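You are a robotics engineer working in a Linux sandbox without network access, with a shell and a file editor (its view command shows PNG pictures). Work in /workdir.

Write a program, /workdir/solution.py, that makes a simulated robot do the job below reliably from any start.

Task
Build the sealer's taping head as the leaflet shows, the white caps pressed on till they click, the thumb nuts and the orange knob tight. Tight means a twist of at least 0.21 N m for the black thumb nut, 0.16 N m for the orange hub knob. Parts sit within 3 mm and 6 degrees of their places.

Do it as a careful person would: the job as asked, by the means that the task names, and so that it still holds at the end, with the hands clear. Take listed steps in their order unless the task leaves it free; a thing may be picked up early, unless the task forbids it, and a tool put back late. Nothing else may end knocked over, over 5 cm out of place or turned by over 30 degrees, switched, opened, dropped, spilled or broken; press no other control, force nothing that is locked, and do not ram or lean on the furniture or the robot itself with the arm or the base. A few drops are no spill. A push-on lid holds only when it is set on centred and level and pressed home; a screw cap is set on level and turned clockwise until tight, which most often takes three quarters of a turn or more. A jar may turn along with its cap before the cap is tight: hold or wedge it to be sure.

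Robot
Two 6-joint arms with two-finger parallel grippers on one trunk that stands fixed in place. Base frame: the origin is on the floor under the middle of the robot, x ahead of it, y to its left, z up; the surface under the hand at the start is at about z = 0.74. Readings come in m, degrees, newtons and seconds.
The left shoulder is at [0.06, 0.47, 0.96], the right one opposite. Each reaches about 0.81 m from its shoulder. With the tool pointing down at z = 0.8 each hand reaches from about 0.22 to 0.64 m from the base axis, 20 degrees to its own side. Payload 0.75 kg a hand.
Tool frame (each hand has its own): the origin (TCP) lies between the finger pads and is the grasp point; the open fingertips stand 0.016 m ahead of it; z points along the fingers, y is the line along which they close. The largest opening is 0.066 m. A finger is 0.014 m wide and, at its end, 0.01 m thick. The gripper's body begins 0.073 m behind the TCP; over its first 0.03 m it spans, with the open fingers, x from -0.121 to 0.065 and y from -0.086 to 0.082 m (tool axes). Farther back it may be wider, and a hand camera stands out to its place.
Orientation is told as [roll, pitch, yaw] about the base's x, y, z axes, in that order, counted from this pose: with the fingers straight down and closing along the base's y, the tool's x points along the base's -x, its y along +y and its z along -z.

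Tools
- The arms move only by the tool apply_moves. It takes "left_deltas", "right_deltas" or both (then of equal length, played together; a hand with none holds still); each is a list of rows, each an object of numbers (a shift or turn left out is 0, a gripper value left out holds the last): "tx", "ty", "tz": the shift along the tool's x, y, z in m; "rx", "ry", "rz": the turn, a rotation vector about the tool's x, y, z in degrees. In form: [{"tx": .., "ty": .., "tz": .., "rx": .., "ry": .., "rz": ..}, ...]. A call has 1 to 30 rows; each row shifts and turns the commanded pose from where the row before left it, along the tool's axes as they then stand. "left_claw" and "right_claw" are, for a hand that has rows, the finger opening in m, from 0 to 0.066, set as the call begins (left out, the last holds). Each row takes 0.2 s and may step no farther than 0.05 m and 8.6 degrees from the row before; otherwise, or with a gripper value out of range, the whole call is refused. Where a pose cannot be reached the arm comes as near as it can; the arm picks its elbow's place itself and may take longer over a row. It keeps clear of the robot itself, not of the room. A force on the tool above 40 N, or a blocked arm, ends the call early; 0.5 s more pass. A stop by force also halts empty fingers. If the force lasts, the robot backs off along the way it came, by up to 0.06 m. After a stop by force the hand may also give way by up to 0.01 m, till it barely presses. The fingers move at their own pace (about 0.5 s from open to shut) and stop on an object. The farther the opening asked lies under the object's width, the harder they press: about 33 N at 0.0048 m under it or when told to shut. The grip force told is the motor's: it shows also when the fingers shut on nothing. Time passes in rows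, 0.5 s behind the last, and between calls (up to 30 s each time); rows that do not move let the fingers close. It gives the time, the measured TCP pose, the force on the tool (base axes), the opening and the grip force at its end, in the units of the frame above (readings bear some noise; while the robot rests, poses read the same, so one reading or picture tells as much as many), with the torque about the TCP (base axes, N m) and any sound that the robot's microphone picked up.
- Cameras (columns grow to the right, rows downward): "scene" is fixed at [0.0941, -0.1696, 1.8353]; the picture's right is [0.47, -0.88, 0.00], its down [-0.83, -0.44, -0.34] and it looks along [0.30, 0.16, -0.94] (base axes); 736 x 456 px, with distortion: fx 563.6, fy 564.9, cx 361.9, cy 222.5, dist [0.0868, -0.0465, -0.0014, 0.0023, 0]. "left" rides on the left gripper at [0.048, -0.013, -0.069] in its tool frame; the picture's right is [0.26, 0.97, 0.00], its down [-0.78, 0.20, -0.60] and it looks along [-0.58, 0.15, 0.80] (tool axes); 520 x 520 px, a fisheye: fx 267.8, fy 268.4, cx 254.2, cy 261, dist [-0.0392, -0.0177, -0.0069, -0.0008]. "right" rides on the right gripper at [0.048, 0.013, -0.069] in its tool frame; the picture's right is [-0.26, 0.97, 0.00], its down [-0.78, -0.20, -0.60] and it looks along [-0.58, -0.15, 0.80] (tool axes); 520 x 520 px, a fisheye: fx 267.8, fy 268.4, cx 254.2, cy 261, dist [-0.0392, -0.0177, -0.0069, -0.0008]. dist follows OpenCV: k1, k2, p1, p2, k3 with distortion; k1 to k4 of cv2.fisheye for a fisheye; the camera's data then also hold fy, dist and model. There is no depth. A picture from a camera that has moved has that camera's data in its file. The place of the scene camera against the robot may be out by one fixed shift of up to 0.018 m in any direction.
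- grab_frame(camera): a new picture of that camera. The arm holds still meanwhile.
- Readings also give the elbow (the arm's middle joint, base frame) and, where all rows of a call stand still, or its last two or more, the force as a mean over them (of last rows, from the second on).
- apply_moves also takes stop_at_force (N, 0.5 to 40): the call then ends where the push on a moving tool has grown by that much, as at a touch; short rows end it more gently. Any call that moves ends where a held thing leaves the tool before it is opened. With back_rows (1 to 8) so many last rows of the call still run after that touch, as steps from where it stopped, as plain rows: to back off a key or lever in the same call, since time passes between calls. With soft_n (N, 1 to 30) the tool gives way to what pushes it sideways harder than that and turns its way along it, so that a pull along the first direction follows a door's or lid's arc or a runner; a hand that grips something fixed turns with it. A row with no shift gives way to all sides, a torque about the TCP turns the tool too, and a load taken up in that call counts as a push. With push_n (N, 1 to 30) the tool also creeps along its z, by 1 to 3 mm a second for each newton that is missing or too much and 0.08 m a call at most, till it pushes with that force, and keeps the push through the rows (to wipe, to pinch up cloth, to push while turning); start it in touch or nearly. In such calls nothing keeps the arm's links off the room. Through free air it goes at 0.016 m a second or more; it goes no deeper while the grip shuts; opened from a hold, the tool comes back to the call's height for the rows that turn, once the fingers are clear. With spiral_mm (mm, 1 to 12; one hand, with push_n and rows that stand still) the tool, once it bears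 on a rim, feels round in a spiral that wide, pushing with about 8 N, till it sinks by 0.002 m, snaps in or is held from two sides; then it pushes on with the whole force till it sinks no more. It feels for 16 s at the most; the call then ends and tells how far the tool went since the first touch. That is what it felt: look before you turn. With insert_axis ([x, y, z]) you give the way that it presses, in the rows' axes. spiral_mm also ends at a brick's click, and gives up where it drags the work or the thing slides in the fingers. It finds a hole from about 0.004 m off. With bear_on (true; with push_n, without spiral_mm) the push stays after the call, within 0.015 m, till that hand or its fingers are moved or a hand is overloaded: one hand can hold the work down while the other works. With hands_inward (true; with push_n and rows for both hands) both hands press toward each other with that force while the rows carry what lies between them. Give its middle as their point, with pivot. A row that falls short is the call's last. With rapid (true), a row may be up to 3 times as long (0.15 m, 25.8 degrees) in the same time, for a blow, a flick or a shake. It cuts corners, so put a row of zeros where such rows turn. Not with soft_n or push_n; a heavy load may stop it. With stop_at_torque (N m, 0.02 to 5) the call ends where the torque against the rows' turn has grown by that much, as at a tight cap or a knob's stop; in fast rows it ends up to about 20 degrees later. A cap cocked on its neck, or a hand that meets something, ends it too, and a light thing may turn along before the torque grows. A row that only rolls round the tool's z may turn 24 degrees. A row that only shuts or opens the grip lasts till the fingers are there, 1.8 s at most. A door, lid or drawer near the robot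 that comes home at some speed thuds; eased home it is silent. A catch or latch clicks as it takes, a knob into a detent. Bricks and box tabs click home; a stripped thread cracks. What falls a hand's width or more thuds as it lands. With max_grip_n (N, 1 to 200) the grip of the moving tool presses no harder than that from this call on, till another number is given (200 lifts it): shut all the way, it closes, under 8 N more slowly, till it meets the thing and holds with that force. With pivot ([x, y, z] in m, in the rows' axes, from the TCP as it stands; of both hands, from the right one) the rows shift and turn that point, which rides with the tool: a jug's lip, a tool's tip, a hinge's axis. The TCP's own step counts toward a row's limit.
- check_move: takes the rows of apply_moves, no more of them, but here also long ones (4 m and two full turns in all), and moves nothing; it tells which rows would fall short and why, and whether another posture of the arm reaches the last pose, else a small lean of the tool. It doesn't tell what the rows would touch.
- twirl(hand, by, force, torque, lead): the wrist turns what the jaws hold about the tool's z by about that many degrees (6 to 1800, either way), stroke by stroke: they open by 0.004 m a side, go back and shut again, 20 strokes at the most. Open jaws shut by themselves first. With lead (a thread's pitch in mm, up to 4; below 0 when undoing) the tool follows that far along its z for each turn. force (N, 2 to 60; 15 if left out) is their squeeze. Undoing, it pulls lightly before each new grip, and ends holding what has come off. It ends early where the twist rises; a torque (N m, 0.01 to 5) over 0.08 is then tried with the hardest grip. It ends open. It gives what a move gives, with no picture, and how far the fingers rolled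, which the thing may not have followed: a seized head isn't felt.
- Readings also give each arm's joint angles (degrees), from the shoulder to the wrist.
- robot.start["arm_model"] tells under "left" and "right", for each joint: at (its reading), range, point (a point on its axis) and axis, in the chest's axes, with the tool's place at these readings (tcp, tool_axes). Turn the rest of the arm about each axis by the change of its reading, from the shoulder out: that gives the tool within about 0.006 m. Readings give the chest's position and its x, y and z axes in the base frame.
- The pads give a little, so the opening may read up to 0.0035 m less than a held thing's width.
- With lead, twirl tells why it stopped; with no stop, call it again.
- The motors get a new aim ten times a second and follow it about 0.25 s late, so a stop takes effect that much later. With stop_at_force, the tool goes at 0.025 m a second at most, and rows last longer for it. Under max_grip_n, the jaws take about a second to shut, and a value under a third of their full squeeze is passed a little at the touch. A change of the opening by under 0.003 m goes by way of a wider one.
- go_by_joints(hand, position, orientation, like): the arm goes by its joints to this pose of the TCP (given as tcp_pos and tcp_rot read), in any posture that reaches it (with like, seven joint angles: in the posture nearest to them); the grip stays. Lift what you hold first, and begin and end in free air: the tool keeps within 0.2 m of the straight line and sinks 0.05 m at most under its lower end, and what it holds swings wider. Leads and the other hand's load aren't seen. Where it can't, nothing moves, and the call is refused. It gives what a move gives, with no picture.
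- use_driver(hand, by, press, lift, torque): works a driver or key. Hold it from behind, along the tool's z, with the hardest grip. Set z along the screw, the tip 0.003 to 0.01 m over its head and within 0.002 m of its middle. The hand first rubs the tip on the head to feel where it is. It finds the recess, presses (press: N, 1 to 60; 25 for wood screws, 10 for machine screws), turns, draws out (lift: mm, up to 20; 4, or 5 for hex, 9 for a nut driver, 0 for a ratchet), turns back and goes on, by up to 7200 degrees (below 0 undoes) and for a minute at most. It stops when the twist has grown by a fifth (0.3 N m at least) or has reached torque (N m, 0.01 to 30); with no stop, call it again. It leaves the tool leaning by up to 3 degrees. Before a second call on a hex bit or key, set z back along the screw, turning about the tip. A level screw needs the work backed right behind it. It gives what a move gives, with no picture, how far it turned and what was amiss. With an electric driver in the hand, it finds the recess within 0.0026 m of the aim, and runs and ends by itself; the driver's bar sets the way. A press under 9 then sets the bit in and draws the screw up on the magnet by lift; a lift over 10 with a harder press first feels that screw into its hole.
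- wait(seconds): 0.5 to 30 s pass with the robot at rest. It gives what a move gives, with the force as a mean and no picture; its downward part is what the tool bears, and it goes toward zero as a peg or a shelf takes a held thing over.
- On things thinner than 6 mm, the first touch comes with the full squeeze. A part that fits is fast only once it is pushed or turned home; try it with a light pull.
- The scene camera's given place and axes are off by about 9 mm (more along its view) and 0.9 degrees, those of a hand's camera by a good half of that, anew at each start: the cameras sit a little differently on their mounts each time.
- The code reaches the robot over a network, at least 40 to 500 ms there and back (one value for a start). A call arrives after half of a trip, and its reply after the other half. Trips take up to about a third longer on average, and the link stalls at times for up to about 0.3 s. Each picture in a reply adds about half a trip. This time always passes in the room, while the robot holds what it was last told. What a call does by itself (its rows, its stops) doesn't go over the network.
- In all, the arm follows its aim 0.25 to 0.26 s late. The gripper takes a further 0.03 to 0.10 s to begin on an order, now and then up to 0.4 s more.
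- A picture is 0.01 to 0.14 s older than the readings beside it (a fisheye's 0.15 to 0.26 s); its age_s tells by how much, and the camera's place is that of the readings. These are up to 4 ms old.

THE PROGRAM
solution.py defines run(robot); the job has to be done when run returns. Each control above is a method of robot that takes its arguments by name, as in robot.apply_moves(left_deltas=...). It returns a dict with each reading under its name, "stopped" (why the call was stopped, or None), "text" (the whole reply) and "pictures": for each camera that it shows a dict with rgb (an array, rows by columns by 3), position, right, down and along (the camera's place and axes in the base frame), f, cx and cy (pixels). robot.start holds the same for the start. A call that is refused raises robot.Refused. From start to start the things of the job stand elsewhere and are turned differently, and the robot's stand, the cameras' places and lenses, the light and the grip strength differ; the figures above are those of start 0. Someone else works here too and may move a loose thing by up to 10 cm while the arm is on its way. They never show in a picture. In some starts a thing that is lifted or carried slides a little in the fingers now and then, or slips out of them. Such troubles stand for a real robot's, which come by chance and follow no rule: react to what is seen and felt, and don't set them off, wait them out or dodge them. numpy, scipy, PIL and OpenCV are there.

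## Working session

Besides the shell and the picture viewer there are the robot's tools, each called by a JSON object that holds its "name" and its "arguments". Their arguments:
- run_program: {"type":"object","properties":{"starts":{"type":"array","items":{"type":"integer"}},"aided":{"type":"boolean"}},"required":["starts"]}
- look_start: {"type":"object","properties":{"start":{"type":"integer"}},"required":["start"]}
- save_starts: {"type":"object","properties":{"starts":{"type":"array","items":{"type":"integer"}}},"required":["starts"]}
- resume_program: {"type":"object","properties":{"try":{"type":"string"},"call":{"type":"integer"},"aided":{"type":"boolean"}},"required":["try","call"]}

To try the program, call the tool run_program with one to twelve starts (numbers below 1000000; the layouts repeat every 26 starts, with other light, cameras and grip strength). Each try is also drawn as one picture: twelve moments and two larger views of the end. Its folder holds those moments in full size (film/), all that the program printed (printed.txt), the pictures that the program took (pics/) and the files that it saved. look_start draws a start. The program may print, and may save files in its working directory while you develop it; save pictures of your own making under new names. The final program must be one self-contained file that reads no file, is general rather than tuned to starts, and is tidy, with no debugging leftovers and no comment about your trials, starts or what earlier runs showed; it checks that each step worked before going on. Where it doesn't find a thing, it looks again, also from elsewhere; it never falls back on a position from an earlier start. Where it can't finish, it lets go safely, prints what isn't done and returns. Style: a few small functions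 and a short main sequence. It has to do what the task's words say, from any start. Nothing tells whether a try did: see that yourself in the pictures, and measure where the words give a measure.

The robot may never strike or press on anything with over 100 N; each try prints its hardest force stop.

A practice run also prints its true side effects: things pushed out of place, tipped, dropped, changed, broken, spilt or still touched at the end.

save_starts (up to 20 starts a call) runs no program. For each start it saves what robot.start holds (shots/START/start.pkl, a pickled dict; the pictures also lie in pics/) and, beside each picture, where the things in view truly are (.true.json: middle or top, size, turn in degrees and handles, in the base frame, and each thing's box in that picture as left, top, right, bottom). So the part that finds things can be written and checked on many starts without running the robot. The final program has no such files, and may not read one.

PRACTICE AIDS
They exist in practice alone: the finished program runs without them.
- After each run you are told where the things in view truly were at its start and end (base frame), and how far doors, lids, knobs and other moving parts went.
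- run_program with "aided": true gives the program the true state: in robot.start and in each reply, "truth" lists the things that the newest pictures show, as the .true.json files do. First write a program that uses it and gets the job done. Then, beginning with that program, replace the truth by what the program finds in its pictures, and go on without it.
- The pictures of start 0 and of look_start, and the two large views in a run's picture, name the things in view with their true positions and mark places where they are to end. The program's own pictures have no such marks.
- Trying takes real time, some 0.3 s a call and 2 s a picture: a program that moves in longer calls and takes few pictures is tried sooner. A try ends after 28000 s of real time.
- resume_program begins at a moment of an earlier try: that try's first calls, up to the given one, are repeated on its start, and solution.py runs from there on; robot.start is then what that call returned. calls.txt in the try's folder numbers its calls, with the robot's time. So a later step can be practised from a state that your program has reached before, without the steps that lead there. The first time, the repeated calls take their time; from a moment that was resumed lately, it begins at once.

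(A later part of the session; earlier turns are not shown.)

```bash
cd /workdir; cat src/h_arm.py
```

```text
# ---------------------------------------------------------------- moving an arm

def friction(side, q):
    """By how much each joint comes to rest beyond its aim after moving up (first row) and after moving down."""
    places, _, tool = links_of(side, q)
    wrist, tip = (length((p - SHOULDER[side])[:2]) / 100 for p in (places[3], tool[:3, 3]))
    return np.array([(-.14, .21 * wrist - .7, -.1, -.2, -.12, -.2), (.14, .25 * wrist + .32 * tip - .23, .68, .2, .33, .2)])


def stretch(side, T):
    """From the shoulder to the wrist."""
    return put(T, (0, 0, -HAND)) - SHOULDER[side]


def within_reach(side, T, reach=595):
    """The pose, drawn level toward the shoulder if the arm would stretch beyond the reach for it."""
    wrist = stretch(side, T)
    excess = length(wrist[:2]) - np.sqrt(reach ** 2 - wrist[2] ** 2)
    return pose((*-max(excess, 0) * unit(wrist[:2]), 0)) @ T


def between(a, b, step):
    """Poses on the straight way from a to b, at most step mm or step / 5 degrees apart."""
    shift, twist = (b - a)[:3, 3], spin_of(b[:3, :3] @ a[:3, :3].T)
    parts = np.linspace(0, 1, int(max(length(shift), 5 * length(twist)) / step) + 2)[1:, None]
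    return poses(a[:3, 3] + parts * shift, spin(parts * twist) @ a[:3, :3])


class Arm:
    """An arm with its hand and camera. It is told true poses and makes up for its errors and its joints' friction."""
    LEAST_STEP = np.array((.03, .12, .05, .05, .05, .05))

    def __init__(self, robot, side, readings):
        self.robot, self.side, self.readings, self.clicks = robot, side, readings, 0
        view = View(robot.start['pictures'][side])
        self.gain, self.told_mount = view.gain, inv(self.read) @ view.T
        self.model, self.fix = Model(side, true_mount(view, self.told_mount, self.gap)), np.eye(4)
        self.held, self.grip, self.source, self.bad_poses = None, None, None, []
        self.aim, self.bias, self.landing, self.stop = self.q, np.zeros((2, 6)), None, None
        self.home = pose((300, 560 * np.sign(SHOULDER[side][1]), 1020), DOWN)

    @property
    def read(self):
        return pose(1000 * np.array(self.readings[self.side + '_tcp_pos']),
                    turn('xyz', self.readings[self.side + '_tcp_rot']) @ DOWN)

    @property
    def gap(self):
        return 1000 * self.readings[self.side + '_finger_gap']

    @property
    def upthrust(self):
        return self.readings[self.side + '_force'][2]

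    @property
    def twist(self):
        return self.readings[self.side + '_torque'][2]

    @property
    def q(self):
        return joints_of(self.side, self.read)

    @property
    def tool(self):
        return self.fix @ self.model.tool(self.q)

    def joints(self, T):
        return self.model.joints(inv(self.fix) @ T)

    def grips(self, kind):
        return -6.5 < self.gap - HOLDS[kind].width < 4.5

    def call(self, name, **arguments):
        try:
            self.readings.update(getattr(self.robot, name)(**arguments))
        except self.robot.Refused as refusal:
            raise Mishap(f'the robot refused a move: {refusal}') from refusal
        self.clicks += any(line.startswith('heard') and 'snap' in line for line in self.readings['text'].splitlines())

    def look(self):
        self.call('grab_frame', camera=self.side)
        view = View(self.readings['pictures'][self.side], self.gain)
        self.gain, view.q = view.gain, joints_of(self.side, view.T @ inv(self.told_mount))
        view.T = self.fix @ self.model.tool(view.q) @ self.model.mount
        blank_hand(view, view.T @ inv(self.model.mount), self.gap)
        return view

    def check_grip(self, view):
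        """Measures how the held thing sits between the fingers."""
        thing, tool = self.held, view.T @ inv(self.model.mount)
        thing.T, pads = tool @ self.grip, tool @ pose((PAD_X, 0, 8))
        slips = [pose((x, 0, z), turn('y', angle)) for x, z in ((0, 0), (3, 0), (-3, 0), (0, -4), (0, 4), (0, 9))
                 for angle in (0, 6, -6, 14, -14)]
        blank_hand(view, tool, self.gap, only_front=True)
        thing.support = search_fit([thing], [view], [], (1.5, .5, 1.5, 1, 3, 2), pads, slips[1:], doubt=.8)
        blank_hand(view, tool, self.gap)
        if thing.support > .17:
            self.grip = inv(tool) @ thing.T
        return thing.support > .17

    def jump(self, aim, **options):
        """Has the motors aim at these joint angles, whatever they aimed at before."""
        self.aim, T = aim, tool_of(self.side, aim)
        angles = Rotation.from_matrix(T[:3, :3] @ DOWN).as_euler('xyz', degrees=True)
        self.call('go_by_joints', hand=self.side, position=list(T[:3, 3] / 1000), orientation=list(angles), **options)

    def relax(self):
        """Has the motors aim at where the arm is."""
        with suppress(Mishap):
            self.jump(self.q - friction(self.side, self.q).mean(0), like=self.readings[self.side + '_joint angles'])

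    def send(self, aims, still, gap=None, **options):
        """Has the motors aim at one set of joint angles after the other; gives what stopped them, if anything."""
        rows, claw = [], {} if gap is None else {self.side + '_claw': float(np.clip(gap, 0, 66)) / 1000}
        for aim in aims:
            last, path = tool_of(self.side, self.aim), between(*tool_of(self.side, np.array((self.aim, aim))), 41)
            for T in path:
                step, last, self.aim = inv(last) @ T, T, aim
                rows.append(dict(zip(('tx', 'ty', 'tz', 'rx', 'ry', 'rz'), (*step[:3, 3] / 1000, *spin_of(step[:3, :3])))))
        rows += [{}] * still
        for first in range(0, len(rows), 30):
            try:
                self.call('apply_moves', **{self.side + '_deltas': rows[first:first + 30]}, **claw, **options)
                stop = self.readings['stopped'] or ('a place is out of reach' if 'out of reach' in self.readings['text'] else None)
            except Mishap as refusal:
                stop = str(refusal)
            if stop or 'push_n' in options:
                self.relax()
            if self.held and gap is None and not self.grips(self.held.kind):
                raise Mishap(f'the {self.held.kind} slipped out of the fingers')
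            if stop:
                return stop
        return None

    def follow(self, path, free=True, still=3, **options):
        """Goes through the poses. In free air it learns from where it ends; in touch it tells whether it got there."""
        last, aims, way = self.q, [self.aim], np.full(6, -1)
        postures = self.joints(np.array(path))
        if postures[:, 2].min() < 26 or abs(postures[:, 5]).max() > 176:
            raise Mishap('a place is out of reach')
        for q in postures:
            moves = abs(q - last) > self.LEAST_STEP
            lag, way = np.where(q > last, *friction(self.side, q) + self.bias), np.where(moves, q < last, way)
            if moves[1] and (last - lag - aims[-1])[1] * np.sign(q - last)[1] > 1:
                aims.append(np.where(np.arange(6) == 1, last - lag, aims[-1]))
            aims.append(np.where(moves, q - lag, aims[-1]))
            last = np.where(moves, q, last)
        stop = self.stop = self.send(aims[1:], still, **options)
        self.landing = way, self.q - last
        if free and not stop and still and abs(self.upthrust) > 16:
            stop = 'the hand is held up'
            self.relax()
        if free and stop:
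            raise Mishap(stop)
        if free and still:
            self.learn()
        return not stop

    def learn(self):
        """Takes how the last move landed to heart, unless the hand bears on something."""
        way, miss = self.landing
        if -11 < self.upthrust < 7.5:
            self.bias += .6 * (way == np.arange(2)[:, None]) * np.clip(miss, -1, 1)
            self.aim, self.bias = self.aim + self.bias.mean(0), self.bias - self.bias.mean(0)

    def slide(self, T, step=12, **options):
        return self.follow(between(self.tool, T, step), **options)

    def rise(self, height):
        self.slide(within_reach(self.side, raised(self.tool, height)))

    def descend(self, T):
        """Comes down to a pose in short, slow moves; tells whether the way was free."""
        for stage in between(self.tool, T, 14):
            if not self.slide(stage, 5, free=False, still=2) or (self.tool - stage)[2, 3] > (3 if self.upthrust > 7.5 else 7):
                return False
            self.learn()
        return True

    def settle(self, T, tolerance, points=((0, 0, 0),), tries=3):
        """Corrects the pose till the points, which ride with the tool, are within the tolerance; the height may be a little off."""
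        for _ in range(tries):
            goal = raised(T, np.clip((self.tool - T)[2, 3], -2, 2.5))
            miss, twist = put(self.tool, points) - put(goal, points), spin_of(self.tool[:3, :3] @ T[:3, :3].T)
            if length(miss).max() < tolerance and length(twist) < .5 + tolerance / 2:
                break
            self.slide(pose((0, 0, (goal - T)[2, 3] * (abs(miss[:, 2]).max() < tolerance))) @ T)

    def push(self, force):
        """Bears straight down, in steps and without wandering sideways, till the force is reached or something clicks."""
        start, T, clicks = self.tool, self.tool, self.clicks
        for _ in range(12):
            if self.clicks > clicks or self.upthrust > force or (start - self.tool)[2, 3] > 13:
                break
            T = pose((*.7 * (start - self.tool)[:2, 3], -np.clip((force - self.upthrust) / 2.5, 2, 4.5))) @ T
            if not self.follow([T], free=False, still=1):
                break

    def is_held_down(self):
        """Pulls up lightly; tells whether something holds the hand."""
        start = self.tool
        for height in range(4, 21, 4):
            self.follow([raised(start, height)], free=False, still=2)
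            if self.upthrust < -12 or (self.tool - start)[2, 3] > 7:
                break
        return self.upthrust < -12

    def feel_for_post(self, width):
        """Feels round in a spiral till what is held sinks."""
        self.send([], 2, push_n=8, spiral_mm=width, insert_axis=[-float(v) for v in self.read[2, :3]])

    def outline(self, gap):
        """The points of the hand and of what it holds, in tool axes."""
        held = [put(self.grip, self.held.shape.skin[::7])] if self.held else []
        return np.vstack([BODY, finger_points(gap), finger_points(self.gap), *held])

    def travel(self, T, terrain, gap=None):
        """Goes to a pose: straight up, over all that stands in the way, and straight down."""
        start, end = self.tool, within_reach(self.side, T)
        ends = self.joints(np.array((start, end)))
        path = self.fix @ self.model.tool(np.linspace(*ends, 60))
        height = (path[:, 2, 3] + terrain.lift(path, self.outline(gap or self.gap))).max()
        path[:, 2, 3] = np.maximum(path[:, 2, 3], height)
        corners = [start, *(within_reach(self.side, P, 580) for P in path), end]
        across, strides = [corners[1]], 0
        for a, b in zip(corners[1:-2], corners[2:-1]):
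            strides += max(length((b - a)[:3, 3]) / 30, length(spin_of(b[:3, :3] @ a[:3, :3].T)) / 6)
            if strides > .8 or b is corners[-2]:
                across, strides = across + [b], 0
        up, down = ([within_reach(self.side, P, max(length(stretch(self.side, E)) + 2, 580))
                     for P in between(raised(E, top[2, 3] - E[2, 3]), E, 18)] for E, top in ((start, path[0]), (end, path[-1])))
        if gap is not None and len(up) > 1:
            self.follow([*up[-2::-1], across[0]], still=0)
            up = []
        self.follow([*up[-2::-1], across[0], *across, across[-1], *down], still=5, gap=gap)

    def set_gap(self, gap, **options):
        self.send([], 2, gap, **options)

    def grasp(self, kind, force=200):
        """Shuts the fingers and makes sure that they hold a thing of this kind."""
        opening = self.gap
        self.set_gap(0, max_grip_n=force)
        if not self.grips(kind):
            self.set_gap(opening)
            raise Mishap(f'the fingers missed the {kind}')

    def let_go(self):
        self.held.T = self.tool @ self.grip
        self.set_gap(max(HOLDS[self.held.kind].width, self.gap) + 2 * SIDE_ROOM[0])
        self.held = None
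```

```bash
cd /workdir; cat src/i_bench.py
```

```text
# ---------------------------------------------------------------- the bench and what lies on it

# Poses of the left hand (x, y, z, yaw, tilt; the right one's are their mirror images) that show the plate and the table.
PLATE_VIEWS = [(330, 90, 960, 0, 0), (400, 0, 960, -45, 20), (430, 140, 930, -90, 0), (400, 200, 920, -60, 35),
               (420, 60, 930, 20, 25), (520, 90, 960, -20, 20), (330, 260, 960, 0, 0)]
TABLE_VIEWS = [(520, 260, 960, 0, 5), (640, 240, 960, -20, 30), (660, 420, 960, 0, 22), (660, 600, 960, 0, 22),
               (520, 600, 960, 0, 0), (520, 430, 960, 0, 0), (330, 430, 960, 0, 0), (330, 600, 960, 0, 0)]
# Poses round a place (beyond it and to its left, as seen from the shoulder, and yaw) that show it from several sides.
ROUND_VIEWS = [(-40, 0, 0), (-140, 70, -25), (-30, 110, -55), (-140, -70, 25), (-30, -110, 55)]


def view_pose(arm, x, y, z, yaw, tilt):
    side = np.sign(SHOULDER[arm.side][1])
    return pose((x, side * y, z), turn('z', side * yaw) @ turn('y', -tilt) @ DOWN)


class Seat:
    """A part's place on its hosts, and how far it slides down its post to get there."""

    def __init__(self, kind, hosts, xyz, entry, yaw=0):
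        self.kind, self.hosts, self.entry, self.local = kind, hosts, entry, pose(xyz, turn('z', yaw))
        self.part, self.done, self.presses = Thing(kind, self.T), False, 0
        self.part.loose = False

    @property
    def T(self):
        if self.kind != 'link':
            return self.hosts[0].T @ self.local
        left, right = (put(host.T, (at, 0, 14)) for host, at in zip(self.hosts, (BLACK_PIN_AT, BLUE_PIN_AT)))
        return pose((left + right) / 2, turn('z', np.degrees(np.arctan2(*(left - right)[1::-1]))))

    def yaw_of(self, T):
        return yaw_of(inv(self.T) @ T)


def leaflet_steps(plate):
    """The seats of all parts in the leaflet's order, in stages after each of which the swing arms are set straight."""
    swings = [Seat(kind, [plate], (*at, 16), 55.7, yaw)
              for kind, at, yaw in zip(('black arm', 'blue arm'), PIVOTS, (212, 148))]
    black, blue = ([seat.part] for seat in swings)
    riders = [Seat('link', black + blue, (0, 0, 0), 14.5),
              Seat('red roller', black, (AXLE_AT, 0, 6), 51.6), Seat('black roller', blue, (AXLE_AT, 0, 6), 51.6),
              *(Seat('cap', swing, (AXLE_AT, 0, 58), 7.6) for swing in (black, blue))]
    rest = [*(Seat(f'{colour} roller', [plate], (*at, 16), 55.6) for colour, at in zip(('white', 'brass', 'white'), AXLES)),
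            *(Seat('tube', [plate], (*at, 16), 71.7) for at in POSTS),
            Seat('cover', [plate], (0, 0, 76), 11.7),
            *(Seat('nut', [plate], (*at, 80), 7.7) for at in POSTS),
            Seat('hub', [plate], (*MAST, 16), 75.5), Seat('roll', [plate], (*MAST, 20), 41.2),
            Seat('knob', [plate], (*MAST, 81.6), 9.9)]
    return [swings, riders, rest]


class Bench:
    """The two arms, the scene (all things known, with their poses) and the seats of the parts."""

    def __init__(self, robot):
        readings = dict(robot.start)
        self.arms = [Arm(robot, side, readings) for side in SHOULDER]
        self.scene, self.phantoms, self.stages, self.plate, self.on_table = [], [], [], None, None

    @property
    def seats(self):
        return sum(self.stages, [])

    def terrain(self, *without):
        return Terrain([thing for thing in self.scene if thing not in without])

    def planner(self, thing, without=(), newcomers=()):
        others = [other for other in self.scene if other not in (thing, *without)]
        return Planner(self.arms, Terrain([*others, *newcomers]), thing)

    def spots(self, thing, without=(), keep_clear=()):
        """Free places for the thing on the table, away from the work."""
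        taken = [other for other in self.scene + [seat.part for seat in self.seats] if other not in (thing, *without)]
        return Spots(Terrain(taken), self.on_table, thing, keep_clear)

    def forget(self, thing):
        self.scene = [other for other in self.scene if other is not thing]

    def park(self, arm):
        if length(arm.tool[:3, 3] - arm.home[:3, 3]) > 40:
            arm.travel(arm.home, self.terrain(arm.held))

    def go(self, arm, T, gap=None):
        """Takes an arm to a pose once the other one is out of its way."""
        self.park(self.arms[arm is self.arms[0]])
        arm.travel(T, self.terrain(arm.held), gap)

    def visit(self, arm, viewpoints):
        """Takes the open hand to one viewpoint after the other, leaving out those that it cannot get to."""
        missed = 0
        for T in viewpoints:
            arm.fix, T = np.eye(4), within_reach(arm.side, T)
            try:
                self.go(arm, raised(T, max(self.terrain().lift(T[None], arm.outline(66))[0], 0)), 66)
                yield arm
            except Mishap:
                missed += 1
                if missed == len(viewpoints):
                    raise

    def tour(self, place, arm=None):
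        """Takes a hand, the nearer one unless one is given, to viewpoints round a place."""
        arm, viewpoints = arm or self.arms[int(place[1] < 0)], []
        shoulder = SHOULDER[arm.side][:2]
        bearing = turn('z', np.degrees(np.arctan2(*(place[:2] - shoulder)[::-1])))
        for beyond, left, yaw in ROUND_VIEWS:
            spot = place[:2] + bearing[:2, :2] @ (beyond, left * np.sign(shoulder[1]))
            spot[0] = max(spot[0], 230, 60 + np.sqrt(max(250 ** 2 - (spot - shoulder)[1] ** 2, 0)))
            lean = turn('y', -25 * ramp(length(spot - shoulder), 500, 680))
            viewpoints.append(pose((*spot, 920), bearing @ lean @ turn('z', yaw * np.sign(shoulder[1])) @ DOWN))
        return self.visit(arm, viewpoints)

    def learn_from(self, arm, view):
        """Improves the arm's model, and the plate's place, by a view of the plate."""
        plate = self.plate if arm.model.sightings else first_sight_of_plate(view)
        if plate and view.at(view.clear, view.pixels(put(plate.T, plate.shape.rims[::5, :3]))).mean() > .3:
            information = fit_camera(view, [plate], [], (10, 10, 10, 2, 2, 2), 20)
            if support([plate], [view], [])[0] > .35:
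                self.plate = self.plate or plate
                self.scene = [self.plate]
                arm.model.add_sighting(view.q, inv(plate.T) @ view.T, information)
                calibrate([a.model for a in self.arms if a.model.sightings], self.plate, False)

    def survey(self):
        """Learns both arms' errors and finds the plate and all else on the table."""
        seen = []
        for arm in self.arms:
            arm.jump(joints_of(arm.side, arm.home))
        for arm in self.arms:
            for shift in np.array(((0, 0, 0, 0, 0), (-30, -40, 20, 15, 0), (30, 40, 20, -15, 0))):
                for _ in self.visit(arm, [view_pose(arm, *spot + shift) for spot in PLATE_VIEWS]):
                    seen.append((arm, arm.look()))
                    self.learn_from(*seen[-1])
                if len(arm.model.sightings) > 3:
                    break
            else:
                raise Unfinished('the base plate was not found')
            seen += [(arm, arm.look()) for _ in self.visit(arm, [view_pose(arm, *spot) for spot in TABLE_VIEWS])]
        for arm, view in seen:
            view.T = arm.model.tool(view.q) @ arm.model.mount
        self.stages = leaflet_steps(self.plate)
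        self.on_table = take_stock([view for _, view in seen], self.scene)

    def review(self, views):
        """Forgets the loose things that the views should show and do not, and looks for all that is missing."""
        for thing in [thing for thing in self.scene if thing.loose]:
            near = [view for view in views_of(thing, views) if length(thing.centre - view.eye) < 350]
            score, count = support([thing], near, self.scene, 3) if len(near) > 2 else (1, 0)
            if count > 60 and score < .2:
                self.forget(thing)
        take_stock(views, self.scene, self.on_table, self.phantoms)

    def search_near(self, place):
        self.review([arm.look() for arm in self.tour(place)])

    def search_all(self):
        """Looks over the whole table again, from other places than before."""
        shift = np.random.uniform((-40, -40, 0, -25, 0), (0, 40, 0, 25, 0))
        self.review([arm.look() for arm in self.arms
                     for _ in self.visit(arm, [view_pose(arm, *spot + shift) for spot in PLATE_VIEWS + TABLE_VIEWS])])

    def relocate(self, thing):
        """Forgets a thing and looks for it: round its last place, then all over the table."""
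        self.forget(thing)
        count = sum(other.kind == thing.kind for other in self.scene)
        self.search_near(thing.centre)
        if sum(other.kind == thing.kind for other in self.scene) <= count:
            self.search_all()

    def loose(self, kind):
        """The loose things of a kind; searches for them if none is known."""
        for searches_left in (2, 1, 0):
            things = [thing for thing in self.scene if thing.kind == kind and thing.loose]
            if things:
                return things
            if searches_left:
                self.search_all()
        raise Unfinished(f'no {kind} was found')

    def look_at_work(self, arm):
        """Takes a picture, and measures in it how the hand holds what it holds and where the hand is."""
        view = arm.look()
        if arm.held and not arm.check_grip(view):
            raise Mishap(f'the {arm.held.kind} is not held as it should be')
        start, covers = view.T, [seat.part for seat in self.seats if seat.kind == 'cover' and seat.done]
        fit_camera(view, [self.plate, *covers], self.scene, (2, 2, 2, .3, .3, .3), 5)
        arm.fix = view.T @ inv(start) @ arm.fix
        if arm.held:
            arm.held.T = view.T @ inv(start) @ arm.held.T
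        return view

    def measure_swings(self, views):
        """Finds how far the swing arms, with all that rides on them, are turned on their pivots."""
        for pivot, swing in ((seat, seat.part) for seat in self.stages[0]):
            riders = [seat.part for seat in self.seats if seat.hosts == [swing] and seat.part in self.scene]
            if swing in self.scene and support([swing, *riders], views, self.scene)[1] > 40:
                search_fit([swing, *riders], views, self.scene, (.4, .4, .02, .01, .01, 3), swing.T,
                           [pose(rot=turn('z', yaw)) for yaw in (-12, -9, -6, -3, 3, 6, 9, 12)])
                play = (swing.T - pivot.T)[:2, 3]
                swing.T = pivot.T @ pose(rot=turn('z', pivot.yaw_of(swing.T)))
                swing.T[:2, 3] += unit(play) * min(length(play), .9)
        for seat in self.stages[1]:
            seat.part.T = seat.T
```

```bash
cd /workdir; cat src/j_skills.py; cat src/k_main.py
```

```text
# ---------------------------------------------------------------- picking and placing

def pick(bench, move):
    """Looks at the thing from close by and grasps it; does not if it lies too far from where the move expects it."""
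    arm, thing, views = move.arm, move.thing, []
    arm.fix, thing.T = np.eye(4), move.source
    lowest = put(thing.T @ move.grasp, finger_points(move.opening))[:, 2].min()
    clear = put(thing.T, thing.shape.rims[:, :3])[:, 2].max() - lowest
    for height in (70, 12):
        above = within_reach(arm.side, raised(thing.T @ move.grasp, clear + height))
        arm.slide(above, 18, still=4) if views else bench.go(arm, above, move.opening)
        views.append(arm.look())
        lean = .3 if thing.level else 3
        fit_things([thing], views, bench.scene, (3, 3, 1.5, lean, lean, 3), 10)
        if support([thing], views[-1:], bench.scene)[0] < .2:
            thing.T = move.source
            bench.phantoms.append(thing)
            raise Mishap(f'the {thing.kind} is not where it was')
    if length(thing.centre - put(move.source, thing.shape.centre)) > 6:
        return False
    tool = thing.T @ move.grasp
    arm.settle(within_reach(arm.side, raised(tool, clear + 12)), 2)
    if not arm.descend(tool):
        raise Mishap(f'something is in the way of the fingers at the {thing.kind}')
    arm.settle(tool, 1.5, tries=2)
    arm.grasp(thing.kind)
    miss = inv(tool) @ arm.tool
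    arm.held, arm.source = thing, thing.T
    arm.grip = inv(move.grasp @ pose(miss[:3, 3] * (1, 0, 1), spin(spin_of(miss[:3, :3]) * (0, 1, 0))))
    return True


def put_down(bench, arm, target):
    """Sets the held thing on the table."""
    thing = arm.held
    bench.go(arm, raised(target, 25) @ inv(arm.grip))
    arm.check_grip(arm.look())
    if arm.descend(raised(target, 6) @ inv(arm.grip)):
        arm.slide(raised(arm.tool, target[2, 3] - (arm.tool @ arm.grip)[2, 3] - 1), 3, free=False)
    arm.let_go()
    thing.T, thing.level = resting(thing.kind, thing.centre[:2], levelled(thing.T)), True
    arm.rise(40)


def set_aside(bench, arm):
    """Puts the held thing down, as it is held, at a free place or else where it came from."""
    thing, grasp, terrain = arm.held, inv(arm.grip), bench.terrain(arm.held)
    thing.T = arm.tool @ arm.grip
    spots = bench.spots(thing)
    targets = [resting(thing.kind, spot, rot) for rot in YAWS @ levelled(thing.T) for spot in spots(rot)]
    costs = [grasp_costs([arm], terrain, Thing(thing.kind, T), (T @ grasp)[None], 30, [arm.gap + 8])[0].min() for T in targets]
    put_down(bench, arm, [*targets, arm.source][np.argmin([*costs, 6])])


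def on_seat(seat, arm):
    """The held thing's foot in the seat's frame."""
    return (inv(seat.T) @ arm.tool @ arm.grip)[:3, 3]


def line_up(arm, tool, tolerance):
    """Corrects the hand's pose till the held thing's holes are in place."""
    holes = [(solid.x, solid.y, 0) for solid in arm.held.shape.solids if solid.colour == 'hole']
    arm.settle(tool, tolerance, put(arm.grip, holes), 5)


def aim_at(bench, arm, seat, offset):
    """Brings the held thing over its post, by sight, and gives the tool's pose for that if the way was free.

    The offset is the thing's pose on the seat when it is let go."""
    def at(height):
        return raised(seat.T @ offset, height - offset[2, 3]) @ inv(arm.grip)

    top = max(seat.entry, bench.terrain(arm.held).height_under(put(seat.T @ offset, arm.held.shape.skin)) + offset[2, 3])
    arm.fix, views = np.eye(4), []
    bench.go(arm, at(top + 26))
    for _ in range(4):
        before = on_seat(seat, arm)
        views.append(bench.look_at_work(arm))
        if seat in bench.stages[1]:
            bench.measure_swings(views)
        if len(views) > 1 and length(on_seat(seat, arm) - before) < 1.3:
            break
        arm.slide(at(top + 12), 5, still=4)
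    if top > seat.entry + 6:
        line_up(arm, at(top + 5), 1.5)
    return at(seat.entry + 4) if arm.descend(at(seat.entry + 4)) else None


def slip_on(arm, seat, above, width):
    """Lowers the held thing's hole onto the post below it; after a few tries, feels round by this width."""
    for again in range(3):
        if again:
            arm.rise(6)
        line_up(arm, above, .8)
        arm.slide(raised(arm.tool, seat.entry - 6 - on_seat(seat, arm)[2]), 3, free=False)
        if on_seat(seat, arm)[2] < seat.entry - 3:
            break
    else:
        if width:
            arm.feel_for_post(width)
    x, y, z = on_seat(seat, arm)
    return z < seat.entry - 2 and np.hypot(x, y) < 6


def start_thread(arm, seat, above, width):
    """Sets the held screw on the post below it and turns it till the thread holds it."""
    line_up(arm, above, .8)
    arm.push(7)
    if width:
        arm.feel_for_post(width)
    start, axis = raised(arm.tool, -2.5), pose((arm.tool @ arm.grip)[:3, 3])
    if length(on_seat(seat, arm)[:2]) > 4:
        return False
    arm.follow([axis @ pose(rot=turn('z', yaw)) @ inv(axis) @ start for yaw in np.linspace(0, -45, 7)], free=False)
    return arm.is_held_down()


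def lower(arm, seat, drop):
    """Slides the held thing down its post; feels round once if it sticks on the way."""
    felt = False
    while (before := on_seat(seat, arm)[2]) > drop + 1.5:
        arm.slide(raised(arm.tool, max(-16, drop - 1 - before)), 5, free=False, still=1)
        if on_seat(seat, arm)[2] > before - 2:
            if felt or before < drop + 5:
                break
            arm.feel_for_post(3)
            felt = True


def put_on(bench, arm, seat, offset):
    """Puts the held thing on its post and lets go of it."""
    for width in (0, 3, 3, 4) if seat.kind in SCREWS else (0, 0, 2) if seat.kind == 'cap' else (3, 4, 6):
        above = aim_at(bench, arm, seat, offset)
        if above is not None and (start_thread if seat.kind in SCREWS else slip_on)(arm, seat, above, width):
            break
        arm.rise(25)
    else:
        raise Mishap(f'the {seat.kind} did not go onto its post')
    if seat.kind not in SCREWS:
        lower(arm, seat, offset[2, 3])
    arm.let_go()


def examine(bench, seat, thing, arm=None):
    """Looks whether the thing is on its seat and down; enters in the scene what it finds, and notes if the seat is done."""
    seat.part.T = seat.T @ pose(rot=turn('z', seat.yaw_of(thing.T) * (seat.kind not in ('cover', 'link'))))
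    others = [other for other in bench.scene if other not in (thing, seat.part)]
    bench.scene, views, viewpoints = others + [seat.part], [], bench.tour(seat.T[:3, 3], arm)
    highest = seat.entry + 3.5 if seat.kind in FASTENERS else 3.3
    expected = 4.5 if seat.done else highest
    for count in (1, 2):
        views += [bench.look_at_work(arm) for arm in islice(viewpoints, count)]
        if seat not in bench.stages[2]:
            bench.measure_swings(views)
        found, rims = Thing(seat.kind, seat.part.T), seat.part.shape.rims[:, :3]
        found.support = search_fit([found], views, others, (.7, .7, 3, 1.5, 1.5, 2), found.T,
                                   [raised(np.eye(4), height) for height in np.arange(4, seat.entry + 14, 4)])
        lifted = (put(found.T, rims) - put(seat.part.T, rims))[:, 2].max()
        if found.support > .28 and lifted < expected - .7:
            break
    seat.done = found.support > .16 and lifted < expected and (seat.done or seat.kind not in FASTENERS)
    if found.support <= .16:
        bench.relocate(seat.part)
    elif lifted >= highest:
        bench.scene = others + [found]


# ---------------------------------------------------------------- making parts fast

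# How a screw is turned: the hold, the opening between strokes and the twist (N m) that makes it tight.
TURNING = {
    'nut': (Hold(27.2, [(0, 0, 14, ahead, cost) for ahead, cost in ((8, 0), (11, .3), (14, .9))], ALL_ROUND, 45, True), 37, .21),
    'knob': (Hold(35.2, [(0, 0, 17, ahead, ahead / 20) for ahead in (4, 8, 12)], ALL_ROUND, 50, True), 49, .16)}
PRESSING = Hold(0, [(0, 0, 12.1, 24, 0)], ALL_ROUND, 25, True)
PINCHING = {
    'axle': Hold(9.8, [(AXLE_AT, 0, 45, 4, 0)], (0, 15, -15, 30, -30, 180, 195, 165, 210, 150), 40, False),
    'cap': Hold(17.8, [(AXLE_AT, 0, 64.5, ahead, 0) for ahead in (12, 14)], (0, 15, -15, 30, -30, 180, 195, 165, 210, 150), 30, False)}


def reach_for(bench, arm, tool, gap):
    """Brings the empty hand down to a pose at the work, corrected by a look from above."""
    arm.fix = np.eye(4)
    bench.go(arm, raised(tool, 40), max(gap, 45))
    bench.look_at_work(arm)
    arm.slide(raised(tool, 24), gap=gap)
    arm.settle(raised(tool, 24), 2)
    if not arm.descend(tool):
        raise Mishap('something is in the way of the fingers')
    arm.settle(tool, 1)


def press_home(bench, seat):
    """Presses on a cap with the shut fingertips till it clicks; one that bears three full presses is home already."""
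    arm, tool = best_grasp(bench.arms, bench.terrain(seat.part), seat.part, PRESSING, 0)
    tips, clicks = put(tool, finger_points(0)), arm.clicks
    tips = tips[tips[:, 2] < tips[:, 2].min() + 1].mean(0)
    reach_for(bench, arm, pose(put(seat.T, (0, 0, 21)) - tips) @ tool, 0)
    arm.push(34)
    seat.presses += arm.upthrust > 30
    seat.done = arm.clicks > clicks or seat.presses > 2
    return arm


def turn_once(arm, seat, tools, limit=None):
    """One stroke clockwise and back, idle unless a limit of the twist is given. Gives the twist read at its end.

    That is infinite if the limit was reached or the screw forced the fingers off."""
    opening, axis = TURNING[seat.kind][1], put(inv(tools[0]), [put(seat.T, (0, 0, 12))])
    if limit:
        arm.grasp(seat.kind, 26)
    try:
        arm.follow(tools[1:], free=False, still=2, **{'stop_at_torque': limit} if limit else {})
        twist = np.inf if any(reason in (arm.stop or '') for reason in ('torque', 'left the tool')) else arm.twist
    finally:
        arm.set_gap(opening)
    reached = np.argmax((tools[:, :3, :3] * arm.tool[:3, :3]).sum((1, 2)))
    arm.follow(tools[reached::-1])
    arm.settle(tools[0], 1.2, axis)
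    return twist


def tighten(bench, seat):
    """Turns a screw in strokes till it has stood up to more than the twist asked for three times."""
    hold, opening, needed = TURNING[seat.kind]
    arm, tools = best_stroke(bench.arms, bench.terrain(seat.part), seat.part, hold, opening)
    reach_for(bench, arm, tools[0], opening)
    idle, proofs = turn_once(arm, seat, tools[:4]), 0
    for _ in range(10 + 12 * len(ALL_ROUND) // (len(tools) - 1)):
        twist = turn_once(arm, seat, tools[:4] if proofs else tools, needed + .02) - idle
        proofs = proofs + 1 if twist > needed + .03 else max(proofs - 1, 0)
        if proofs == 3:
            seat.done = True
            return arm
    raise Mishap(f'the {seat.kind} does not get tight')


def centre_swings(bench):
    """Turns the swing arms to the middle of their travel by pinching their axles or caps; tells whether they are there."""
    hold = PINCHING['cap' if bench.stages[1][-1].done else 'axle']
    for tolerance in np.linspace(1.6, 2.5, 7):
        with suppress(Mishap):
            bench.measure_swings([bench.look_at_work(arm) for arm in islice(bench.tour(put(bench.plate.T, (-60, 0, 0))), 2)])
            seat = max(bench.stages[0], key=lambda seat: abs(seat.yaw_of(seat.part.T)))
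            astray = np.radians(abs(seat.yaw_of(seat.part.T))) * AXLE_AT
            if astray < tolerance:
                return True
            gap = hold.width + 2 * astray + 14
            arm, tool = best_grasp(bench.arms, bench.terrain(), Thing(seat.kind, seat.T), hold, gap)
            reach_for(bench, arm, tool, gap)
            arm.set_gap(0, max_grip_n=200)
            arm.set_gap(hold.width + 12)
            seat.part.T = seat.T
    return False


# ---------------------------------------------------------------- the job

def is_shut_in(bench, thing, newcomer):
    """Whether the newcomer would touch the thing or keep the fingers from it."""
    gap = newcomer.shape.distance(put(inv(newcomer.T) @ thing.T, thing.shape.skin[::5])).min()
    return gap < 6 or gap < 90 and bench.planner(thing, newcomers=[newcomer]).effort > bench.planner(thing).effort + 1.5


def plan(bench, thing, seat, without=()):
    return bench.planner(thing, without).onto(seat.T, seat.entry, bench.spots(thing, without))


def blockers(bench, thing, seat, others):
    """As few of the others as have to go so that the thing can get to the seat; none if that does not help."""
    def nearness(other):
        return min(other.shape.distance(put(inv(other.T), place)) for place in (thing.centre, seat.part.centre))

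    others = sorted(others, key=nearness)[:6]
    if np.isinf(plan(bench, thing, seat, others).cost):
        return []
    for spared in others[::-1]:
        rest = [other for other in others if other is not spared]
        if rest and np.isfinite(plan(bench, thing, seat, rest).cost):
            others = rest
    return others


def next_move(bench, seat, cleared):
    """The next move toward filling the seat: one that clears the way, or else one of a part that belongs there."""
    move = min((plan(bench, thing, seat) for thing in bench.loose(seat.kind)),
               key=lambda move: move.cost + length(move.thing.centre - seat.T[:3, 3]) / 400)
    thing = move.thing
    others = [other for other in bench.scene if other.loose and other is not thing and cleared.count(other) < 2]
    in_the_way = [other for other in others if is_shut_in(bench, other, seat.part)]
    if np.isinf(move.cost):
        in_the_way += blockers(bench, thing, seat, others)
        if not in_the_way and np.isinf(bench.planner(thing).effort):
            in_the_way = [thing, *sorted(others, key=lambda other: length(other.centre - thing.centre))[:2]]
    for other in in_the_way:
        planner, spots = bench.planner(other), bench.spots(other, keep_clear=(thing.centre, seat.part.centre))
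        away = planner.shove() if np.isinf(planner.effort) else planner.away(spots)
        if np.isfinite(away.cost):
            cleared.append(other)
            return away
    return move


def carry_out(bench, move, seat):
    """Picks the thing up and puts it on the table or on the seat."""
    if np.isinf(move.cost):
        raise Mishap(f'the hands cannot get the {seat.kind} to its place')
    picked, clicks = pick(bench, move), move.arm.clicks
    if picked and not move.final:
        put_down(bench, move.arm, move.target)
    elif picked:
        put_on(bench, move.arm, seat, inv(seat.T) @ move.target)
        seat.done = seat.kind == 'cap' and move.arm.clicks > clicks
        examine(bench, seat, move.thing, move.arm)


def recover(bench, seat, thing):
    """After a mishap with a thing: empties the hand and finds out where the thing is."""
    arm = next((arm for arm in bench.arms if arm.held), None)
    x, y, z = on_seat(seat, arm) if arm else (inv(seat.T) @ thing.T)[:3, 3]
    at_seat = thing.kind == seat.kind and np.hypot(x, y) < 8
    if arm and arm.grips(thing.kind) and not (at_seat and z < seat.entry + 2):
        set_aside(bench, arm)
        return
    if arm:
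        arm.let_go()
    if at_seat:
        examine(bench, seat, thing)
    else:
        bench.relocate(thing)


def fit_part(bench, seat):
    """Brings a part to its seat and makes it fast there. Till a step has worked, its thing's place is in doubt."""
    cleared, in_doubt, trouble = [], None, 'it took too many moves'
    for arm in bench.arms:
        arm.bad_poses = []
    for _ in range(18):
        try:
            if in_doubt:
                recover(bench, seat, in_doubt)
            elif seat.part in bench.scene:
                in_doubt = seat.part
                examine(bench, seat, seat.part, (press_home if seat.kind == 'cap' else tighten)(bench, seat))
            else:
                move = next_move(bench, seat, cleared)
                in_doubt = move.thing
                carry_out(bench, move, seat)
            in_doubt = None
            if seat.done:
                return
        except Mishap as mishap:
            trouble = mishap
            for arm in bench.arms:
                arm.bad_poses.append(arm.tool)
    raise Unfinished(f'the {seat.kind} could not be fitted: {trouble}')


def stand_back(bench):
    """Puts down what is held and takes both hands away from the work."""
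    for arm in 2 * bench.arms:
        with suppress(Mishap):
            if arm.held:
                set_aside(bench, arm) if arm.grips(arm.held.kind) else arm.let_go()
            bench.park(arm)


def run(robot):
    bench = Bench(robot)
    try:
        bench.survey()
        for stage in bench.stages:
            for seat in stage:
                fit_part(bench, seat)
            straight = centre_swings(bench)
        print('The taping head is built' + ('.' if straight else ', but its swing arms are not in the middle of their travel.'))
    except Exception as trouble:
        missing = [seat.kind for seat in bench.seats if not seat.done] if bench.stages else ['all parts']
        print(f'Not finished: {trouble}. Not fitted: {", ".join(missing)}.')
    finally:
        stand_back(bench)
```

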